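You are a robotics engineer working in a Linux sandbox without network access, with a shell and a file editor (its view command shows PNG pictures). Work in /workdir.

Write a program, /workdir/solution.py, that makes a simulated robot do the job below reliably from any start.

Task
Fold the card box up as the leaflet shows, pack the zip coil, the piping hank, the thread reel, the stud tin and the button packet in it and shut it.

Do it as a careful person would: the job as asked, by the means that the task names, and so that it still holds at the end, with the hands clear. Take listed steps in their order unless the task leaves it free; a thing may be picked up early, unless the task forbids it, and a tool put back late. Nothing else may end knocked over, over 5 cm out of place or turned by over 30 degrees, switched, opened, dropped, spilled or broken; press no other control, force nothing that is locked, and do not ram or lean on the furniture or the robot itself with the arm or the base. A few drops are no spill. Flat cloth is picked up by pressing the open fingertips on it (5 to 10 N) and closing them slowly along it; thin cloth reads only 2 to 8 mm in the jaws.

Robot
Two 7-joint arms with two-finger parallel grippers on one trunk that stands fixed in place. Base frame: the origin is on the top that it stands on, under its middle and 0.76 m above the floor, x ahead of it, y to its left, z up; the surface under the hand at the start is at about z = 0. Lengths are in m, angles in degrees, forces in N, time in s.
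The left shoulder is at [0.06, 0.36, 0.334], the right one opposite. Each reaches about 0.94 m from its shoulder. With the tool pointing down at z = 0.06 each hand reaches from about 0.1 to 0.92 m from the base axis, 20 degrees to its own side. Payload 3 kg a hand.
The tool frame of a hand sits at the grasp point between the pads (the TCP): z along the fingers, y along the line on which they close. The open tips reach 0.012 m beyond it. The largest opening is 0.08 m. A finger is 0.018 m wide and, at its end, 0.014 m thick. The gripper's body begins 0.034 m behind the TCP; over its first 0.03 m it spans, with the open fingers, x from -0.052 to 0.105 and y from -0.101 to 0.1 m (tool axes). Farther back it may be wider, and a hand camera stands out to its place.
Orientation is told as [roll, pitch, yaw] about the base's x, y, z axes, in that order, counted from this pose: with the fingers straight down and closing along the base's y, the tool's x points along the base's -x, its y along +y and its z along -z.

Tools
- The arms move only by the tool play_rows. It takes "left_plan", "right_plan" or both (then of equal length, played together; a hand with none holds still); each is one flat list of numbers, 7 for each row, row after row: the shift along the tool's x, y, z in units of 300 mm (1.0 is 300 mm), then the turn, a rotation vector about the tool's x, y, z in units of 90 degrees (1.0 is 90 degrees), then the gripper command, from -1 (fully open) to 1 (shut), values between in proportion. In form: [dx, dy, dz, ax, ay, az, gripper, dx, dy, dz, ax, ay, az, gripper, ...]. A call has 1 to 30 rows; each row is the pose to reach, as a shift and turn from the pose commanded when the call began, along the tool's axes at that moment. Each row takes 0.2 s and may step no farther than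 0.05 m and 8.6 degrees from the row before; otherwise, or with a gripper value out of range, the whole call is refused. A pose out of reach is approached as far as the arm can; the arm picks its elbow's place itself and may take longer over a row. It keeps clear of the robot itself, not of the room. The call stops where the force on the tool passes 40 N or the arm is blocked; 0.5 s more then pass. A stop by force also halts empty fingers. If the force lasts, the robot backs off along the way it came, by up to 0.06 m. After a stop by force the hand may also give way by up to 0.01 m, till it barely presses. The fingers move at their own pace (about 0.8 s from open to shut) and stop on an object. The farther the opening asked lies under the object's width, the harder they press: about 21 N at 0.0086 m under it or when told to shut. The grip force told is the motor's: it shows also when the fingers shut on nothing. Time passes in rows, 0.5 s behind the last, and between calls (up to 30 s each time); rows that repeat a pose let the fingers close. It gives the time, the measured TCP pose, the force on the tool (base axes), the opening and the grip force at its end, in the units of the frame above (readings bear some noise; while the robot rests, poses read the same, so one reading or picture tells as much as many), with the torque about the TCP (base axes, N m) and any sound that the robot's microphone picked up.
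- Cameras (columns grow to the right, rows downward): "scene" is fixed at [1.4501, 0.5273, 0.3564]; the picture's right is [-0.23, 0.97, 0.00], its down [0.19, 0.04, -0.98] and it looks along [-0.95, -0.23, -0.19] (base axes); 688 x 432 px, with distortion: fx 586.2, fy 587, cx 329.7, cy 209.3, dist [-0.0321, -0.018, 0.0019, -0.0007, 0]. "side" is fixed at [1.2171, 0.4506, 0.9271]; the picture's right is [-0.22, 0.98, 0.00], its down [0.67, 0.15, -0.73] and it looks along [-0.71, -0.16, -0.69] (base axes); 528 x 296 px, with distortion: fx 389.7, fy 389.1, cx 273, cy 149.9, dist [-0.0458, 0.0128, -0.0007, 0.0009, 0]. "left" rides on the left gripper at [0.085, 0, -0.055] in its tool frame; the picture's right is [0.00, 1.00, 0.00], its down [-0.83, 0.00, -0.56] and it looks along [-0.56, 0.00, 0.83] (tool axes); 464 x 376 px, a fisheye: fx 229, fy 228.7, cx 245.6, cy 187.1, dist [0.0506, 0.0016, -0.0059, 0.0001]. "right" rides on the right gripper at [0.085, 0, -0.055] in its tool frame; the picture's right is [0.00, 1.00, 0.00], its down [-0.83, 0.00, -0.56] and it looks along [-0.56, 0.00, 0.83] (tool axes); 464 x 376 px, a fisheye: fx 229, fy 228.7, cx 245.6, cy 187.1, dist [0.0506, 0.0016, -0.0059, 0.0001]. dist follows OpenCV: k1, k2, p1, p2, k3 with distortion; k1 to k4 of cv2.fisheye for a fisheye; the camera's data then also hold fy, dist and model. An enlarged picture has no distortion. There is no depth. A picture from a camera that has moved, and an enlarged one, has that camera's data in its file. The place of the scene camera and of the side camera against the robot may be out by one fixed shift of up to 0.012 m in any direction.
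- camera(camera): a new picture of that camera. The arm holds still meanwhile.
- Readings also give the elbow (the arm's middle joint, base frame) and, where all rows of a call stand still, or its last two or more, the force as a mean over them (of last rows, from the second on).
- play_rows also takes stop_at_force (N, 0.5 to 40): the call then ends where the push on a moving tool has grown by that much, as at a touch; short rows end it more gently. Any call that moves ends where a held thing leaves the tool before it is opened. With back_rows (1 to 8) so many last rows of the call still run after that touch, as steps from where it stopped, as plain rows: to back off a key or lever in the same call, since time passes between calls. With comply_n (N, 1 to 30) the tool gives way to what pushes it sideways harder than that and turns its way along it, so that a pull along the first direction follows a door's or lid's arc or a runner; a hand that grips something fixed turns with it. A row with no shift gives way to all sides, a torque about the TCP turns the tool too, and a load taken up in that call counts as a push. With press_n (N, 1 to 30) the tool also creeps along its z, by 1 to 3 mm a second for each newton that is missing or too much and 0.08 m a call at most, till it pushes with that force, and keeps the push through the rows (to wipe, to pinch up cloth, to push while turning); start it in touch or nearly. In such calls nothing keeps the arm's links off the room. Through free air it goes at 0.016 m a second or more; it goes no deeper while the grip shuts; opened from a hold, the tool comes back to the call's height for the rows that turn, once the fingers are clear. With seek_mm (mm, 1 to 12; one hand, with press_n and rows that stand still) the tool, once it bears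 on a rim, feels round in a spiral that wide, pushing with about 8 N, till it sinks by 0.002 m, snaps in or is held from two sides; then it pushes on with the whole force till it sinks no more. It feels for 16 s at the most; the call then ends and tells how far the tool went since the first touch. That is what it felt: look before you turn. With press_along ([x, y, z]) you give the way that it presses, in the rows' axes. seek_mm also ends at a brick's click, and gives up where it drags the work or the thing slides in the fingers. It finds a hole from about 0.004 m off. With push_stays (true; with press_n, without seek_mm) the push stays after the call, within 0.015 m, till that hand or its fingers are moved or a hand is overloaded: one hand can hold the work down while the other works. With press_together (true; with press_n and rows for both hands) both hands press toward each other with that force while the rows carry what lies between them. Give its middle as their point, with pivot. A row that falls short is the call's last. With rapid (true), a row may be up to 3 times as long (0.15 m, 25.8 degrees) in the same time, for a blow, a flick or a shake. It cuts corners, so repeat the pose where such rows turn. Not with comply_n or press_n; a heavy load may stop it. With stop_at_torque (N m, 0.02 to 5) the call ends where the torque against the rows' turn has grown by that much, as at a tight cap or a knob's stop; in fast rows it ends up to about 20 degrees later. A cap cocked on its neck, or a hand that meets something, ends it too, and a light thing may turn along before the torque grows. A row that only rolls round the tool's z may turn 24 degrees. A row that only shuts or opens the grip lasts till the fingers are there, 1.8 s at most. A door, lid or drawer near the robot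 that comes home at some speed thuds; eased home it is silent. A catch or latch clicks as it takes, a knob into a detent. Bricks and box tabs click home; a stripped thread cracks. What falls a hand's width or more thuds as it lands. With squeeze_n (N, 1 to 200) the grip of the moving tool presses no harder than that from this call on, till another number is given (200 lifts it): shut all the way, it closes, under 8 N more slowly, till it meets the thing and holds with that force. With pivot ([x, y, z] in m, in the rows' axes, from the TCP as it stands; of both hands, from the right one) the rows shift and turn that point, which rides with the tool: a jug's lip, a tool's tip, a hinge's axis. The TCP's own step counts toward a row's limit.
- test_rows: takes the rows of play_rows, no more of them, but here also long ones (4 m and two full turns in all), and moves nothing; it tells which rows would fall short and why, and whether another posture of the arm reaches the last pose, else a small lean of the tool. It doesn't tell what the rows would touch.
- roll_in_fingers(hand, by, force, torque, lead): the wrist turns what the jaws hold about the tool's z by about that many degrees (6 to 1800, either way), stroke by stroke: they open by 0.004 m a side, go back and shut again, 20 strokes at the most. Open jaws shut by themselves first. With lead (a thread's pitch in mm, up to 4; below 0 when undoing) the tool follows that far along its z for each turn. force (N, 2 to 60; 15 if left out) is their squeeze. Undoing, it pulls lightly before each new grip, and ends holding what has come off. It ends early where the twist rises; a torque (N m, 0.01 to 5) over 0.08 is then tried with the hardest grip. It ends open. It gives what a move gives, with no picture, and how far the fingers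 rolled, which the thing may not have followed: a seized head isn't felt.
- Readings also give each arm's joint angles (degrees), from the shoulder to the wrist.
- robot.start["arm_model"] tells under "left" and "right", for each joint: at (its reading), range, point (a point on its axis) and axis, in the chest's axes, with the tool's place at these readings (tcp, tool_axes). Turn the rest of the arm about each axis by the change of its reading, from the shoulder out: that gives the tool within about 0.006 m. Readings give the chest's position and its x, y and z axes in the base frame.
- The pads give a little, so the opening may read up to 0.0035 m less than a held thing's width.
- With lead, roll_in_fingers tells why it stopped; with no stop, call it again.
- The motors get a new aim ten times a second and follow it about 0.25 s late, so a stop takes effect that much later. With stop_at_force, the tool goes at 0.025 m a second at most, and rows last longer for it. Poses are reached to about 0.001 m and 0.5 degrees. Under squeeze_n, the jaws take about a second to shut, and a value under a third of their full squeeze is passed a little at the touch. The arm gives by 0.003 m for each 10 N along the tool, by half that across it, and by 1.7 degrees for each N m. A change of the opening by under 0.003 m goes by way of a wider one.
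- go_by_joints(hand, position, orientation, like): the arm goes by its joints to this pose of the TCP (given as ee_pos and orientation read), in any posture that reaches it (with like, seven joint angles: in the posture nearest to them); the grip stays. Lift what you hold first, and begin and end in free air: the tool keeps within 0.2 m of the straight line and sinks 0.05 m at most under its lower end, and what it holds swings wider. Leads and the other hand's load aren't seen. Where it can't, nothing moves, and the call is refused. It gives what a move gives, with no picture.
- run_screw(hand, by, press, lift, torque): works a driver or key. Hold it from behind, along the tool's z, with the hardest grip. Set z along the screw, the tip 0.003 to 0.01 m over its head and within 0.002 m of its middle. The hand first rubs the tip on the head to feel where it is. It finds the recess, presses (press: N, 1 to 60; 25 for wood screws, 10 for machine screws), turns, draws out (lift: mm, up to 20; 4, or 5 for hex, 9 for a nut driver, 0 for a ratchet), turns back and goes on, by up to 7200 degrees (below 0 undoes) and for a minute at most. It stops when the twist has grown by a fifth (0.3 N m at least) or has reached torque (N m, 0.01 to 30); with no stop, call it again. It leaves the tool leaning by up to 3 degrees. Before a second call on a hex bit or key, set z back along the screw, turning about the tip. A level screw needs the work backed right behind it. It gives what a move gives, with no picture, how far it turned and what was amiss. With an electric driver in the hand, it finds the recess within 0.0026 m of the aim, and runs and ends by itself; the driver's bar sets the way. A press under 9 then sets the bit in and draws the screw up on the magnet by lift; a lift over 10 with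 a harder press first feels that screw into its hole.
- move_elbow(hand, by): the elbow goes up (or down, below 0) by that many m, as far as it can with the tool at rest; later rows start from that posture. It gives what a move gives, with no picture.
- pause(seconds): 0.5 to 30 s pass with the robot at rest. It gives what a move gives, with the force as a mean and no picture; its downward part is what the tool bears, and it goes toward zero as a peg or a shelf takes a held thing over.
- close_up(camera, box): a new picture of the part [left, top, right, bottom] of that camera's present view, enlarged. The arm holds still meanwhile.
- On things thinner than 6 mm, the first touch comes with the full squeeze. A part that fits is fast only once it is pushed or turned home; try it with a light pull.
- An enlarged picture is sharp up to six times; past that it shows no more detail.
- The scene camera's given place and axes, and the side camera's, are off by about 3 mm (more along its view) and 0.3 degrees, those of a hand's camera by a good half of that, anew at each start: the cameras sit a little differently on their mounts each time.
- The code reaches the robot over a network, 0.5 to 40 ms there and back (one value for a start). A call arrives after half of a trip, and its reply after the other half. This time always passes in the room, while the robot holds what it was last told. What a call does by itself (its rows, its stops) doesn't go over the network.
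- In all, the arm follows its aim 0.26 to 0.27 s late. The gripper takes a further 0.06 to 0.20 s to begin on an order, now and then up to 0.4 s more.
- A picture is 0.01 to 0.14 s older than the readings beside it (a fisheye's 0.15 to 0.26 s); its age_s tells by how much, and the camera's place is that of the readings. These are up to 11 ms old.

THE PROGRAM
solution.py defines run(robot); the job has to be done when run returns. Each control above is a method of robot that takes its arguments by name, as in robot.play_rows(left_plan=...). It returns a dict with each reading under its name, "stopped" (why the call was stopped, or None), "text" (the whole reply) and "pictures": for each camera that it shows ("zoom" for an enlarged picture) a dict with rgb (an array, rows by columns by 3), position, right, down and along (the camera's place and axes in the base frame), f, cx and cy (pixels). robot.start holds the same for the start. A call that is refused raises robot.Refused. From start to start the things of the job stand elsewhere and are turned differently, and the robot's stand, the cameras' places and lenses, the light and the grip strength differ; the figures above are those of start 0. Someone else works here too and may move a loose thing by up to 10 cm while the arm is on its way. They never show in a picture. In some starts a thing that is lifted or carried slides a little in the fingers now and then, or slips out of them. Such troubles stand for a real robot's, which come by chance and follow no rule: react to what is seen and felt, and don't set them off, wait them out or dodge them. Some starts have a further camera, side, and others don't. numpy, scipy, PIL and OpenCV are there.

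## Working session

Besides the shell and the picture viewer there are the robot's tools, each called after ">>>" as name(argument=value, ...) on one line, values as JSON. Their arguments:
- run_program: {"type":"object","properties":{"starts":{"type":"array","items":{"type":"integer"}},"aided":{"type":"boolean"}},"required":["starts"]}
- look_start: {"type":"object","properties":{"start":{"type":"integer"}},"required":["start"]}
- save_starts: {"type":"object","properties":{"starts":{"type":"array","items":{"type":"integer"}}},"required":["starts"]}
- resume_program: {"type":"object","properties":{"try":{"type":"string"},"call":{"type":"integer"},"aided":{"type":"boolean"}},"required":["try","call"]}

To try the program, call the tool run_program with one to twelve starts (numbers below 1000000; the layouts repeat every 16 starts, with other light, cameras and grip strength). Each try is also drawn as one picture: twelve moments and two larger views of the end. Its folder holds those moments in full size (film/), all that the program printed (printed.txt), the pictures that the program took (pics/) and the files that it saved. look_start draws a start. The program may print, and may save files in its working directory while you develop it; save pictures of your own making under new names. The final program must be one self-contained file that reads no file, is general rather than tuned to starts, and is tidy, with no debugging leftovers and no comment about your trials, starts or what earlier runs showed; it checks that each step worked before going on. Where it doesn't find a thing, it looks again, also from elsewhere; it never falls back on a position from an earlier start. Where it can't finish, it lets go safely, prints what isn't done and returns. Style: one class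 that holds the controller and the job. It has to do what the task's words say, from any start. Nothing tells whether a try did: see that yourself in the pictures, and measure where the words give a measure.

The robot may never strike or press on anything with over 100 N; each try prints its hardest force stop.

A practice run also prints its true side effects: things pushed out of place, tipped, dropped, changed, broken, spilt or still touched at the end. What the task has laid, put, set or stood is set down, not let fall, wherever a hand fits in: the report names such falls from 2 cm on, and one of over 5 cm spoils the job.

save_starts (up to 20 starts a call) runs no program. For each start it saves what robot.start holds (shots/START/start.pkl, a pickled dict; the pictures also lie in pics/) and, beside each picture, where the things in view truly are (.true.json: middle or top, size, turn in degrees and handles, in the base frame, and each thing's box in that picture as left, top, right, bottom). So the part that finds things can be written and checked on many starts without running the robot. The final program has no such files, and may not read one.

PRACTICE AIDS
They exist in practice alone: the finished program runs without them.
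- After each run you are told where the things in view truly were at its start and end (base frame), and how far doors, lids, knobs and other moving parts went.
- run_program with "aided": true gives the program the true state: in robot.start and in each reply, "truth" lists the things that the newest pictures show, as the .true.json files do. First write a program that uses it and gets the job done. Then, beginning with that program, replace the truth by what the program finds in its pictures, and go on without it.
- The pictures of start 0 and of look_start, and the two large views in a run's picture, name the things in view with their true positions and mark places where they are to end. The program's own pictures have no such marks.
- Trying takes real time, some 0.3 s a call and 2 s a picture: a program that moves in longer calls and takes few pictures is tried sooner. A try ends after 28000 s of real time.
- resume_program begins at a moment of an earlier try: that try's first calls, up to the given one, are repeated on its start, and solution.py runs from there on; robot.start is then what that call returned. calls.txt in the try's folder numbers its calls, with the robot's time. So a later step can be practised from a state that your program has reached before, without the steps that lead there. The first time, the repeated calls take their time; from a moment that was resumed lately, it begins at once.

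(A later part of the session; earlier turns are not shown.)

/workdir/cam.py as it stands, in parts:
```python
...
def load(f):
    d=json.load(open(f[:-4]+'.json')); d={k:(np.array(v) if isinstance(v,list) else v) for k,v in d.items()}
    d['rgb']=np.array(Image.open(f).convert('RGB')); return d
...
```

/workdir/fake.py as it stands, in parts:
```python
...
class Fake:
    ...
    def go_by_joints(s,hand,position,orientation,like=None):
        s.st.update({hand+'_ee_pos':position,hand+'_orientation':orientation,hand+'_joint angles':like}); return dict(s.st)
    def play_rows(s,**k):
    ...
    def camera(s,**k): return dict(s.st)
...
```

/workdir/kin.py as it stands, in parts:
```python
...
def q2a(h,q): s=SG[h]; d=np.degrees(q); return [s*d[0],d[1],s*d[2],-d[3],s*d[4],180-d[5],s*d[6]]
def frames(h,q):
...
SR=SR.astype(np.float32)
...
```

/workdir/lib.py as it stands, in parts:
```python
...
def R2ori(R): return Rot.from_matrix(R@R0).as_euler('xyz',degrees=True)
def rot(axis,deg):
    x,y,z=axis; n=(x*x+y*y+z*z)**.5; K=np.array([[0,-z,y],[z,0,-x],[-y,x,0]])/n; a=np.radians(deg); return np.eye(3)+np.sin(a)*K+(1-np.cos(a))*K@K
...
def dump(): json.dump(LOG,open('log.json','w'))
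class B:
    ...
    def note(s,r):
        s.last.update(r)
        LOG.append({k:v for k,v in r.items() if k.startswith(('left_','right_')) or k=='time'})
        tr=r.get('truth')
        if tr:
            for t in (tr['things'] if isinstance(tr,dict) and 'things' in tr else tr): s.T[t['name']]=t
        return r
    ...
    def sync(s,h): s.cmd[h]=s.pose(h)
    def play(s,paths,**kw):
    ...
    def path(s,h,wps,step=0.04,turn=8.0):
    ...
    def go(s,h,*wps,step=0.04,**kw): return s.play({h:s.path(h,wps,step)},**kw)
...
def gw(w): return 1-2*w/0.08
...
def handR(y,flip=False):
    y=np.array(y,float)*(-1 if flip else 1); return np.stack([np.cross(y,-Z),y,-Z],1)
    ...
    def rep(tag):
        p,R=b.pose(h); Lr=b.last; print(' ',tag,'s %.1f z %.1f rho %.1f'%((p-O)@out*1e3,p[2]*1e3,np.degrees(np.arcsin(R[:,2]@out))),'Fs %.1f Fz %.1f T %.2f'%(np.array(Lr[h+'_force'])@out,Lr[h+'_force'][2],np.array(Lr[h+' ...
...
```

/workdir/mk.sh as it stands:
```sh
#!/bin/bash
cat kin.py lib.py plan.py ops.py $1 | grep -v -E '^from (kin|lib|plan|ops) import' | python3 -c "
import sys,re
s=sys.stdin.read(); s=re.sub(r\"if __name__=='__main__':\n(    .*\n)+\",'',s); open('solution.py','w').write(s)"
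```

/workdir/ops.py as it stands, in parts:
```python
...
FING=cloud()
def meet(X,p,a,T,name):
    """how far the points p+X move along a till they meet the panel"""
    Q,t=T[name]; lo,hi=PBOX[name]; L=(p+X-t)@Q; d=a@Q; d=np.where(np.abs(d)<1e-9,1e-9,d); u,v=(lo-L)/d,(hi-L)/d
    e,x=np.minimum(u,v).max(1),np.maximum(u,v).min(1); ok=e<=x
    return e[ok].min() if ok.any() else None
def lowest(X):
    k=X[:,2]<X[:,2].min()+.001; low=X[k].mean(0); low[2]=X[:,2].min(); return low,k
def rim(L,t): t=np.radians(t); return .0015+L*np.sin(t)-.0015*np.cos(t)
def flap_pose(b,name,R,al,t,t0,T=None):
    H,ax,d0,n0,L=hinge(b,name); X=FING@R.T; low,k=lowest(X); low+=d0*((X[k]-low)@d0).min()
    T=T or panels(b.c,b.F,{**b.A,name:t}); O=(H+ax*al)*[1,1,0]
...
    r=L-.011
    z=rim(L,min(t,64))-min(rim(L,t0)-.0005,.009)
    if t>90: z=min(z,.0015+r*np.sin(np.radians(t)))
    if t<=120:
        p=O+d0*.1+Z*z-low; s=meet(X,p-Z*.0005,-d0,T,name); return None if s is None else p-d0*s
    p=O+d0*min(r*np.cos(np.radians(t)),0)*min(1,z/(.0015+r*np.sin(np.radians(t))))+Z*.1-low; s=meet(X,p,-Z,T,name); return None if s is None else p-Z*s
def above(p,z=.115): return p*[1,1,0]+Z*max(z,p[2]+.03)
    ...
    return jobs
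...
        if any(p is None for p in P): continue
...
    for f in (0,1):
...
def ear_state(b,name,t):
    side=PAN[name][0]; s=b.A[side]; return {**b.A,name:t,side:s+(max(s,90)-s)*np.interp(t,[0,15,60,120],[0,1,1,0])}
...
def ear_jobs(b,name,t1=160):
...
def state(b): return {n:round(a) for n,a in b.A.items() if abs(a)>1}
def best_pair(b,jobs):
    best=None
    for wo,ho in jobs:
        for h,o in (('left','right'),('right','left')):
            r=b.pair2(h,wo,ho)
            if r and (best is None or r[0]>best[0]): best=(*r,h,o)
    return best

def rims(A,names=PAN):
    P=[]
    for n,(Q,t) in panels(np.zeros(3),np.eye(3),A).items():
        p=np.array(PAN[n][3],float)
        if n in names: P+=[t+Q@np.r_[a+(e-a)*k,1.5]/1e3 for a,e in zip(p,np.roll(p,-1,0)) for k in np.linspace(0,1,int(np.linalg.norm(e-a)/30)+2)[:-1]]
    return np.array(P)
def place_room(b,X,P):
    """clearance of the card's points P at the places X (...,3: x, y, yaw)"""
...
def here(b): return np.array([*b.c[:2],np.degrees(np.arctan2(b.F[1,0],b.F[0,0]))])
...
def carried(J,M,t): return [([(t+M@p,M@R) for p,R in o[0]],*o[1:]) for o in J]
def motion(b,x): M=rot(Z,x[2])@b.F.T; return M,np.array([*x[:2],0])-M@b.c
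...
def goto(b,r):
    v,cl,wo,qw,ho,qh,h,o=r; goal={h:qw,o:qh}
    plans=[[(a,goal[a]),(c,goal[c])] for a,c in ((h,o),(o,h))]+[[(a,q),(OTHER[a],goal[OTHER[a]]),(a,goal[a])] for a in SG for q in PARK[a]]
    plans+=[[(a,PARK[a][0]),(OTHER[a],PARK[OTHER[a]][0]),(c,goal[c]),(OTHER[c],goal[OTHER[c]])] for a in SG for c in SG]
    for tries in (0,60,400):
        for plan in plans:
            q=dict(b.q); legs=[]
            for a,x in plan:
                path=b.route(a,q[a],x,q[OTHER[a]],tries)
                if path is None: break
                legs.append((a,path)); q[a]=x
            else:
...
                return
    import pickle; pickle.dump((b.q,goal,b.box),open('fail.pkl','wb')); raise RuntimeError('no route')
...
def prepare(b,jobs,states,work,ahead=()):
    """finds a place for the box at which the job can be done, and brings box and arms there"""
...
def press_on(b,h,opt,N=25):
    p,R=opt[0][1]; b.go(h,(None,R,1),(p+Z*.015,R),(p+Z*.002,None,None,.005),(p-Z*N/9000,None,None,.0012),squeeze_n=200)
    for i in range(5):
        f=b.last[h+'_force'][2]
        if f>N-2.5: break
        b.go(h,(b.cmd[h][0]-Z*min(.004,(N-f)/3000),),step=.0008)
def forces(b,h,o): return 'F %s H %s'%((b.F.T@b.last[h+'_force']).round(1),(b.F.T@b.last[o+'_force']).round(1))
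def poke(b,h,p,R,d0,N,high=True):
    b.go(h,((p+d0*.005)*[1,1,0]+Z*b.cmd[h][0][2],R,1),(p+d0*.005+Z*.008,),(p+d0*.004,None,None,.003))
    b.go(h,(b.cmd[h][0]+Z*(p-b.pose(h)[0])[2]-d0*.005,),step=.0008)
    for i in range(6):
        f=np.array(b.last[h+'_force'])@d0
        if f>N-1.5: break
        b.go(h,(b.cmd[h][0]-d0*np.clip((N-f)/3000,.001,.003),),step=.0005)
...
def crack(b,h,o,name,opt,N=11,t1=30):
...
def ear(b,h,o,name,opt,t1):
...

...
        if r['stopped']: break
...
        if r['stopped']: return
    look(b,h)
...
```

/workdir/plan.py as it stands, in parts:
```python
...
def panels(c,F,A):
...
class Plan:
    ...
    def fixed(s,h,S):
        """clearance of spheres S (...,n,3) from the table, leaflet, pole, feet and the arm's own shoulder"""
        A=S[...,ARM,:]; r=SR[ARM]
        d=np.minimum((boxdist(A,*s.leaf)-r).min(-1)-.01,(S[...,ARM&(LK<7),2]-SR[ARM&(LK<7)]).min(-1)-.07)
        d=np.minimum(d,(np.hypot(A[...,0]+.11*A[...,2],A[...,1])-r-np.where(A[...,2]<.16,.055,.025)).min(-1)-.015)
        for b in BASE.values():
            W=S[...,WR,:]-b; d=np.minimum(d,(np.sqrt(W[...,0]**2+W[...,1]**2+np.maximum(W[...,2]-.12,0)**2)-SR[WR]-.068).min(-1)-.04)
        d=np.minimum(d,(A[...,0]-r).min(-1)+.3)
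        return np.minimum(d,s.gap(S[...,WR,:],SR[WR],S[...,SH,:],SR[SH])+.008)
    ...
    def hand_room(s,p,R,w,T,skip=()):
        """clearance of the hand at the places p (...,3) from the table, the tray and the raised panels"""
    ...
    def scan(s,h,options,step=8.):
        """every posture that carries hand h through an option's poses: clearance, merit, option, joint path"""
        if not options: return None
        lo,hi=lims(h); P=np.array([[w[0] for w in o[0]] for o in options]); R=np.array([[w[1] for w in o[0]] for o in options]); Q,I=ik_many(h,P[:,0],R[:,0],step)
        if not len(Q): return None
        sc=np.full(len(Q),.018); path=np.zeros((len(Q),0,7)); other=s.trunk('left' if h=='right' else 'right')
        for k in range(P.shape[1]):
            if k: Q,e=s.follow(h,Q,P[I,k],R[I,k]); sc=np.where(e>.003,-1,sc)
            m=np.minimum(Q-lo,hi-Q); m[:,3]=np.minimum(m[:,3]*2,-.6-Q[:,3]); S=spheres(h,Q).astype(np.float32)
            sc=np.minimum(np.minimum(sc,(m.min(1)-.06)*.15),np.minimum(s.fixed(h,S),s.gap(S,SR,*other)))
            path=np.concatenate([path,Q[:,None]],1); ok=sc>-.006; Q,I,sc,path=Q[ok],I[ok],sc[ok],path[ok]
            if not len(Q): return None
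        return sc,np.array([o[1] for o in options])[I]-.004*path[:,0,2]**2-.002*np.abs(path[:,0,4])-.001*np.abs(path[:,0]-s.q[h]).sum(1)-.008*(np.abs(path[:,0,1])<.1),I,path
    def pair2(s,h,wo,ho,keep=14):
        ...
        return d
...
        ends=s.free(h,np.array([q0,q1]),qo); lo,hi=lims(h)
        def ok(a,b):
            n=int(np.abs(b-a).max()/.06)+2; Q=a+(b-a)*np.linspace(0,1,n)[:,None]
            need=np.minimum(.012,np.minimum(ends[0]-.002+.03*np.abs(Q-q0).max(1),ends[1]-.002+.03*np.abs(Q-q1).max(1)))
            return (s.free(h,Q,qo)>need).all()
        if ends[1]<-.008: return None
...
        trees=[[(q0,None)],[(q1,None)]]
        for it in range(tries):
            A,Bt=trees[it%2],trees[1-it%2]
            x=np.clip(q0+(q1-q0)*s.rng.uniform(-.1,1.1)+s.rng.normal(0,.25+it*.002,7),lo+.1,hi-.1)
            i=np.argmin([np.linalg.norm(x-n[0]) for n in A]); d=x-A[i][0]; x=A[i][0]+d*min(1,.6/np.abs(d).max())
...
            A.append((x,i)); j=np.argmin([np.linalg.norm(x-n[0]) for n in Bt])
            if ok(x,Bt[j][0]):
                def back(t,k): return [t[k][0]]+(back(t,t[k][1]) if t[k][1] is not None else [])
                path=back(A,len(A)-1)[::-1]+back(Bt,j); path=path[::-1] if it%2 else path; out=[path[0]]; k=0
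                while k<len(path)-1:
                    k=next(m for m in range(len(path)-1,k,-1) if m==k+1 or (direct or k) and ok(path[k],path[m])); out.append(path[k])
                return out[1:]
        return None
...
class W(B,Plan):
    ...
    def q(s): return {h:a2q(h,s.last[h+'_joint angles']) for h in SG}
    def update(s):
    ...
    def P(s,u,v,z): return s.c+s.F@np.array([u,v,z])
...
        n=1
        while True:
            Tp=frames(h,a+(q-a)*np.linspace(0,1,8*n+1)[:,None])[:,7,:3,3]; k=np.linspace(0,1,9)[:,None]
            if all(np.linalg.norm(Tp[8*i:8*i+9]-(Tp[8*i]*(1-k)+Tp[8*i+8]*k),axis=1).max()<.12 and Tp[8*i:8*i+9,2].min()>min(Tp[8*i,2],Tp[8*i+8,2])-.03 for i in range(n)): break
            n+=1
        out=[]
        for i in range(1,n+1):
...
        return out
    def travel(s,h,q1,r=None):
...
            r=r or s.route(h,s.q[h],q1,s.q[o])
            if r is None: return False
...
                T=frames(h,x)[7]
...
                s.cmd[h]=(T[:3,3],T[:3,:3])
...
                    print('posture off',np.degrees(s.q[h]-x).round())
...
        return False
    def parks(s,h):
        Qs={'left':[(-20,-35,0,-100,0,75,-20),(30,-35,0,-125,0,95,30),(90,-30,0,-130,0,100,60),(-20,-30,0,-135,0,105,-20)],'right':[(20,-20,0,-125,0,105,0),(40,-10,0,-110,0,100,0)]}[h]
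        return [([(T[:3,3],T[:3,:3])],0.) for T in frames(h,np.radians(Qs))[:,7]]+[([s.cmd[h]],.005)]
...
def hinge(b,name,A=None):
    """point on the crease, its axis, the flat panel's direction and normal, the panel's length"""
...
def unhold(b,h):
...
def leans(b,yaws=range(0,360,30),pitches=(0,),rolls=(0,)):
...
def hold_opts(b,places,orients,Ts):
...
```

```bash
cd /workdir
python3 - <<'E'
import re
s=open('plan.py').read()
s=s.replace("-SR[WR]-.068).min(-1)-.02)","-SR[WR]-.068).min(-1)-.04)")
a=s.index("    def travel(s,h,q1,r=None):"); b=s.index("    def parks(s,h):")
s=s[:a]+'''    def legs(s,h,a,q):
        n=1
        while True:
            Tp=frames(h,a+(q-a)*np.linspace(0,1,8*n+1)[:,None])[:,7,:3,3]; k=np.linspace(0,1,9)[:,None]
            if all(np.linalg.norm(Tp[8*i:8*i+9]-(Tp[8*i]*(1-k)+Tp[8*i+8]*k),axis=1).max()<.12 and Tp[8*i:8*i+9,2].min()>min(Tp[8*i,2],Tp[8*i+8,2])-.03 for i in range(n)): break
            n+=1
        out=[]
        for i in range(1,n+1):
            c=[a+(q-a)*(i+d)/n for d in ((0,) if i==n else (0,-.15,.15,-.3,.3))]; out.append(next((x for x in c if abs(x[1])>.1),c[0]))
        return out
    def travel(s,h,q1,r=None):
        o='left' if h=='right' else 'right'; q1=r[-1] if q1 is None else q1
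        for attempt in range(8):
            r=r or s.route(h,s.q[h],q1,s.q[o])
            if r is None: return False
            X=[x for a,q in zip([s.q[h]]+r,r) if np.abs(q-a).max()>.01 for x in s.legs(h,a,q)]; r=None
            for i,x in enumerate(X):
                T=frames(h,x)[7]
                try: rep=s.note(s.r.go_by_joints(hand=h,position=list(T[:3,3]),orientation=list(R2ori(T[:3,:3])),like=q2a(h,x)))
                except s.r.Refused as e:
                    print('REFUSED',h,e,np.degrees(s.q[h]).round(),np.degrees(x).round(),np.degrees(s.q[o]).round()); r=s.route(h,s.q[h],q1,s.q[o],direct=False); break
                s.cmd[h]=(T[:3,3],T[:3,:3])
                if rep['stopped']: print('TRAVEL STOP',rep['stopped'][:150]); s.sync(h); break
                if np.abs(s.q[h]-x).max()>.2:
                    print('posture off',np.degrees(s.q[h]-x).round())
                    if i<len(X)-1: break
            else: return True
        return False
'''+s[b:]
s=s.replace("def route(s,h,q0,q1,qo,tries=400):","def route(s,h,q0,q1,qo,tries=400,direct=True):")
s=s.replace("        if ok(q0,q1): return [q1]\n","        if direct and ok(q0,q1): return [q1]\n")
s=s.replace("            if not ok(A[i][0],x): continue","            if abs(x[1])<.12 or not ok(A[i][0],x): continue")
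s=s.replace("if m==k+1 or ok(path[k],path[m]))","if m==k+1 or (direct or k) and ok(path[k],path[m]))")
s=s.replace("-.002*np.abs(path[:,0,4])-.001*np.abs(path[:,0]-s.q[h]).sum(1),I,path","-.002*np.abs(path[:,0,4])-.001*np.abs(path[:,0]-s.q[h]).sum(1)-.008*(np.abs(path[:,0,1])<.1),I,path")
open('plan.py','w').write(s)
s=open('ops.py').read()
s=s.replace("for a,path in legs: b.travel(a,None,path)","for a,path in legs: assert b.travel(a,None,path)")
s=s.replace("""    H,ax,d0,n0,L=hinge(b,name); X=FING@R.T; low,k=lowest(X); low+=d0*((X[k]-low)@d0).min()
    T=T or panels(b.c,b.F,{**b.A,name:t}); O=(H+ax*al)*[1,1,0]; r=L-.011
""","""    H,ax,d0,n0,L=hinge(b,name); X=FING@R.T; low,k=lowest(X); low+=d0*((X[k]-low)@d0).min()
    T=T or panels(b.c,b.F,{**b.A,name:t}); O=(H+ax*al)*[1,1,0]
    if name=='front wall':
        L=.111; name='inner wall'
        if t>90: a=np.radians(t-90); return O+Z*.0545+(Z*np.cos(a)-d0*np.sin(a))*.044+(d0*np.cos(a)+Z*np.sin(a))*.002-low
        p=O+d0*.16+Z*(min(rim(L,t)-min(rim(L,t0)-.0005,.011),.098))-low; s=meet(X,p-Z*.0005,-d0,T,name); return None if s is None else p-d0*s
    r=L-.011
""")
s=s.replace("def ear_state(","""def chain(b,t): return {**b.A,'front wall':min(t,90),'wall top':max(t-90,0)}
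def front_jobs(b):
    name='front wall'; H,ax,d0,n0,L=hinge(b,name); t0=b.A[name]; keys=[t0,45,90,135,190]; Ts=[panels(b.c,b.F,chain(b,t)) for t in keys]; wo=[]
    for R,tl in [(rot(d0,t)@handR(ax,f),abs(t)) for f in (0,1) for t in (-15,-8,0,8,15)]:
        P=[flap_pose(b,name,R,0,t,t0,T) for t,T in zip(keys,Ts)]
        if any(p is None for p in P): continue
        P[0]=P[0]+d0*.006; room=min(b.hand_room(p,R,0,T,('inner wall','wall top')) for p,T in zip(P,Ts))
        if room>.002: wo.append(([(above(P[0]),R)]+[(p,R) for p in P],min(room,.01)-tl*.0002,0))
    return [(wo,hold_opts(b,[(u,v,-abs(v)*.2+u*.1) for u in (-.04,-.02) for v in (-.02,0,.02)],leans(b,range(0,360,45),(-35,-20,0,20,35)),Ts))]
ROLL=[(86.5+85*np.cos(a),1.5+85*np.sin(a)) for a in np.radians([20])]+[(86.5+70*np.cos(a),1.5+70*np.sin(a)) for a in np.radians([30,45,60,75,90,105])]+[(50,62),(36,54),(34,42),(36,28),(40,16)]
def roll_poses(b,R):
    ws=[.05]*(len(ROLL)-4)+[.045,.042,.039,.035]
    return [(b.P((u/1e3+.0145+w/2),0,z/1e3+.0123),R,w) for (u,z),w in zip(ROLL,ws)]
def roll_jobs(b):
    wo=[]; d0=b.F[:,0]
    for f in (0,1):
        R=handR(d0,f); P=roll_poses(b,R); wo.append(([(above(P[0][0]),R)]+[P[i][:2] for i in (0,5,8,-1)],0.,0))
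    Ts=[panels(b.c,b.F,chain(b,180))]
    return [(wo,hold_opts(b,[(u,v,-abs(v)*.1+u*.05) for u in (-.17,-.115,-.065) for v in (-.06,0,.06)],leans(b,range(0,360,45),(-35,-20,0,20,35)),Ts))]
def ear_state(""",1)
s+='''
def front(b,h,o,opt):
    name='front wall'; R=opt[0][0][1]; t0=b.A[name]; H,ax,d0,n0,L=hinge(b,name); b.A['wall top']=b.A['inner wall']=0; p=flap_pose(b,name,R,0,t0,t0)
    off=poke(b,h,p,R,d0,5,False); print('   in',forces(b,h,o)); ts=np.r_[np.arange(t0,90,4)[1:],np.arange(90,191,5)]
    P=[(flap_pose(b,name,R,0,t,t0)+off*np.interp(t,[60,90],[1,0]),R,1) for t in ts]
    for part in np.array_split(np.arange(len(P)),7):
        r=b.play({h:[P[i] for i in part]}); look(b,'scene'); print('   plan %.0f'%ts[part[-1]],forces(b,h,o),state(b))
        if r['stopped']: break
    look(b,h); b.go(h,*[(x[0],) for x,t in list(zip(P,ts))[::-3] if t>45],(b.P(.19,0,.13),))
def roll(b,h,o,opt):
    R=opt[0][0][1]; P=roll_poses(b,R); b.go(h,(above(P[0][0]),R,gw(.05)),(P[0][0],None,None,.02),squeeze_n=200)
    for part in ((1,2,3,4,5,6),(7,8),(9,),(10,),(11,)):
        r=b.go(h,*[(P[i][0],R,gw(P[i][2])) for i in part],step=.004); look(b,'scene'); print('   roll',part[-1],forces(b,h,o),state(b))
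        if r['stopped']: return
    look(b,h)
    for ws in ((.03,.025,.02),(.016,.012),(.008,.004,.0)):
        b.play({h:[(b.P(.0885-max(w,.010)/2,0,.026),R,gw(w)) for w in ws for i in range(2)]}); look(b,'scene'); print('   squeeze',b.last[h+'_grip_width'],b.last[h+'_grasp_force'],forces(b,h,o),state(b))
    look(b,h); p=b.cmd[h][0]; b.play({h:[(p,R,gw(.03))]*3}); b.go(h,(above(p),))
'''
open('ops.py','w').write(s)
E
cat > e.py <<'E'
def run(robot):
    b=W(robot); look(b); print(state(b),here(b))
    try:
        for name,e,sg in (('left front ear',1,-1),('right front ear',1,1)):
            print(name); h,o,w,k=prepare(b,lambda:ear_jobs(b,name),[],[(e*.125,sg*.125),(e*.05,sg*.07)])
            press_on(b,o,k,12); ear(b,h,o,name,w,150); unhold(b,o); look(b,'scene',h); print(state(b),here(b).round(3))
        print('front'); h,o,w,k=prepare(b,lambda:front_jobs(b),[{'front wall':t} for t in (30,60,90)],[(.2,0),(.05,0),(-.03,0)])
        press_on(b,o,k); crack(b,h,o,'front wall',w,8,24); front(b,h,o,w); unhold(b,o); look(b,'scene',h); print(state(b),here(b).round(3))
        print('roll'); h,o,w,k=prepare(b,lambda:roll_jobs(b),[],[(.18,0),(.05,0),(-.06,0)])
        press_on(b,o,k,15); roll(b,h,o,w); unhold(b,o); look(b,'scene',h); print(state(b),here(b).round(3))
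    finally: dump()
E
cat > fake2.py <<'E'
import sys,json,numpy as np,solution as S,kin
from fake import Fake
def make(start,run,x,A):
    f=Fake(start); L=[r for r in json.load(open(f'runs/{run[0]}/log.json')) if 'left_joint angles' in r and r['time']<=run[1]][-1]; f.start.update(L); f.st.update(L)
    def look(b,*c):
        if not hasattr(b,'faked'): b.faked=1; b.c=np.array([*x[:2],0.]); b.F=S.rot(S.Z,x[2]); setA(b,**A)
    S.look=look; return f
def setA(b,**k): b.A.update(k); b.box=S.panels(b.c,b.F,b.A)
def after(fn,eff):
    f0=getattr(S,fn)
    def f(b,*a,**k): r=f0(b,*a,**k); eff(b,*a); return r
    setattr(S,fn,f)
def moved(b,path): b.c=np.array([*path[-1][:2],0]); b.F=S.rot(S.Z,path[-1][2]); setA(b)
after('flap',lambda b,h,o,n,*a:setA(b,**{n:76})); after('ear',lambda b,h,o,n,*a:setA(b,**{n:80})); after('shift',moved)
after('front',lambda b,*a:setA(b,**{'front wall':44,'wall top':44,'inner wall':10})); after('roll',lambda b,*a:setA(b,**{'front wall':90,'wall top':90,'inner wall':90,'left side':90,'right side':90,'left front ear':90,'right front ear':90}))
if __name__=='__main__': S.run(make(*eval(sys.argv[1])))
E
./mk.sh e.py; export OMP_NUM_THREADS=1; time python3 fake2.py "0,('040_start0',104.8),(.241,.205,-51),{'left side':69,'right side':72}" | grep -v "^   [a-z]"
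```

```text
{'right side': 72, 'left side': 69} [  0.241   0.205 -51.   ]
left front ear
  tried 25 9.3s [[0.241, 0.205, -51.0], [0.236, 0.212, -37.875], [0.235, 0.133, -6.398]]
  shift right right side clear 0.018 [ 0.235  0.133 -6.398]
  left works, clear 0.007 R [  0. -30. -96.] hold [-0.115  0.     0.015] [  0.   0. -66.]
{'right side': 72, 'left side': 69, 'left front ear': 80} [ 0.235  0.133 -6.398]
right front ear
  left works, clear 0.018 R [ 0. 15. 39.] hold [-0.113  0.003  0.017] [   0.   18. -126.]
{'right side': 72, 'right front ear': 80, 'left side': 69, 'left front ear': 80} [ 0.235  0.133 -6.398]
front
  tried 25 3.2s [[0.235, 0.133, -6.398], [0.244, 0.148, 5.229]]
  shift left right side clear 0.018 [0.244 0.148 5.229]Traceback (most recent call last):
  File "/workdir/fake2.py", line 16, in <module>
    if __name__=='__main__': S.run(make(*eval(sys.argv[1])))
                             ~~~~~^^^^^^^^^^^^^^^^^^^^^^^^^^
  File "/workdir/solution.py", line 737, in run
    print('front'); h,o,w,k=prepare(b,lambda:front_jobs(b),[{'front wall':t} for t in (30,60,90)],[(.2,0),(.05,0),(-.03,0)])
                            ~~~~~~~^^^^^^^^^^^^^^^^^^^^^^^^^^^^^^^^^^^^^^^^^^^^^^^^^^^^^^^^^^^^^^^^^^^^^^^^^^^^^^^^^^^^^^^^^
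  File "/workdir/solution.py", line 674, in prepare
    v,cl,wo,qw,ho,qh,h,o=r; print('  %s works, clear %.3f'%(h,cl),'R',R2ori(wo[0][1][1]).round(),'hold',(b.F.T@(ho[0][1][0]-b.c)).round(3),R2ori(ho[0][1][1]).round()); goto(b,r); return h,o,wo,ho
    ^^^^^^^^^^^^^^^^^^^^
TypeError: cannot unpack non-iterable NoneType object

real	0m16.590s
user	0m14.592s
sys	0m1.703s
```

```bash
cd /workdir && cat scan.py; cat > scan.py <<'E'
import sys
from ops import *
from fake import Fake
st=int(sys.argv[1]); b=W(Fake(st)); A=eval(sys.argv[2]); b.A.update(A); b.box=panels(b.c,b.F,b.A); J=eval(sys.argv[3]); print([(len(w),len(h)) for w,h in J]); P=rims(b.A)
yaws=eval(sys.argv[4]); xs=(.38,.33,.28,.23); ys=(.34,.28,.22,.16)
print('     '+' | '.join('%-23s'%y for y in yaws))
for x in xs:
    row=[]
    for yaw in yaws:
        c=''
        for y in ys:
            X=np.array([x,y,yaw]); M,t=motion(b,X); r=best_pair(b,[(carried(w,M,t),carried(h,M,t)) for w,h in J])
            c+='%3s%s%s '%('%.0f'%(r[1]*1e3) if r else '-',r[-2][0] if r else ' ','*' if place_room(b,X,P)<.005 else ' ')
        row.append(c[:-1])
    print('%.2f '%x+' | '.join(row))
E
export OMP_NUM_THREADS=1; A="{'left side':70,'right side':70,'left front ear':80,'right front ear':80}"; time python3 scan.py 0 "$A" "front_jobs(b)" "(-90,-60,-30,0,30,60,90)" ; python3 scan.py 0 "$A" "roll_jobs(b)" "(-90,-60,-30,0,30,60,90)"
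```

```text
from ops import *
import fake,sys,pickle
b=W(fake.Fake(0)); b.set_tray((2,2),0); b.set_leaf((.4,-.14),180)
def setp(c,yaw,A): b.c=np.array([*c,0.]); b.F=rot(Z,yaw); b.A={n:0. for n in PAN}; b.A.update(A); b.box=panels(b.c,b.F,b.A)
def moved(J,c,F): return [tuple([([(c+F@p,F@R) for p,R in o[0]],*o[1:]) for o in os] for os in j) for j in J]
S={'left side':76,'right side':76}
OPS={'S-':('left side',{},side_jobs),'S+2':('right side',{'left side':76},side_jobs),'S+':('right side',{},side_jobs),'S-2':('left side',{'right side':76},side_jobs),
 'E+b':('right back ear',S,ear_jobs),'E-b':('left back ear',S,ear_jobs),'E+f':('right front ear',S,ear_jobs),'E-f':('left front ear',S,ear_jobs)}
XS=(.22,.26,.30,.34); YS=(.18,.24,.30,.36); YW=(-90,-65,-40,-15,10,35)
def scan(k,name,A,f):
    setp((0,0),0,A); J=f(b,name); t=time.time(); out=[]
    for x in XS[::-1]:
        row=''
        for yaw in YW:
            for y in YS[::-1]:
                r=best_pair(b,moved(J,np.array([x,y,0]),rot(Z,yaw))); row+='.' if not r or r[1]<-.004 else '-' if r[1]<.004 else (r[-2][0] if r[1]<.012 else r[-2][0].upper())
            row+=' '
        out.append('%.2f '%x+row)
    print(k,'%.2fs each'%((time.time()-t)/96),'\n'+'\n'.join(out),flush=True)
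if __name__=='__main__':
    for k in sys.argv[1:]: scan(k,*OPS[k])
[(0, 25)]
     -90                     | -60                     | -30                     | 0                       | 30                      | 60                      | 90                     
0.38   - *   - *   - *   - * |   - *   - *   - *   - * |   - *   - *   - *   - * |   - *   - *   - *   - * |   - *   - *   - *   - * |   - *   - *   - *   - * |   - *   - *   - *   - *
0.33   - *   -     -     - * |   - *   - *   - *   - * |   - *   - *   - *   - * |   - *   - *   - *   - * |   - *   - *   - *   - * |   - *   - *   - *   - * |   - *   - *   - *   - *
0.28   - *   -     -     - * |   - *   - *   -     - * |   - *   - *   - *   - * |   - *   - *   - *   - * |   - *   - *   - *   - * |   - *   - *   - *   - * |   - *   - *   - *   - *
0.23   - *   - *   - *   - * |   - *   - *   - *   - * |   - *   -     -     - * |   -     - *   - *   -   |   - *   - *   - *   - * |   - *   - *   - *   - * |   - *   - *   - *   - *
[(2, 132)]
     -90                     | -60                     | -30                     | 0                       | 30                      | 60                      | 90                     
0.38  18r*  16r*   - *   - * |  16r*  18r*  18r*   - * |   2r*   4l*   8l*  15l* |   9l*  18l*  18l*  17l* |  18l*  17l*  18l*  18l* |  18l*  18l*  18l*   2l* |  18l*  16l*  13l*   0l*
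0.33  18r*  18r    -     - * |  18r*  16r*   4r*   - * |   - *   - * -13l*  18l* |   - *  18l*  18l*  18l* |  18l*  17l*  18l*  18l* |  13l*   - *  18l*   7l* |   - *   - *   - *  -2r*
0.28  18r*  18r    -     - * |   7r*   - *   -     - * |   - *   - *   - *   4l* |   - *   4l*  18l*  15l* |   - *   - *   2l*   5l* |   - *   - *   - *  -5r* |   - *   - *   - *   - *
0.23  18r*   6r*   - *   - * |   - *   - *   - *   - * |   - *   -     -     3l* |   -     - *   - *  10l  |   - *   - *   - *   - * |   - *   - *   - *   - * |   - *   - *   - *   - *
real	0m0.708s
user	0m0.664s
sys	0m0.044s
```

```bash
cd /workdir && cat > solution.py <<'E'
import time
def run(robot):
    t=time.time(); print('begin',time.strftime('%H:%M:%S'))
    for i in range(3):
        robot.play_rows(left_plan=[x for k in range(30) for x in (0,0,-0.002*min(k,29-k),0,0,0,-1)])
    t1=time.time(); robot.camera(camera='left'); t2=time.time(); robot.close_up(camera='scene',box=[200,150,500,350]); t3=time.time()
    r=robot.pause(seconds=10)
    print('end',time.strftime('%H:%M:%S'),'rows %.1f cam %.1f zoom %.1f pause %.1f'%(t1-t,t2-t1,t3-t2,time.time()-t3),r['time'])
E
```

```text
(no output)
```

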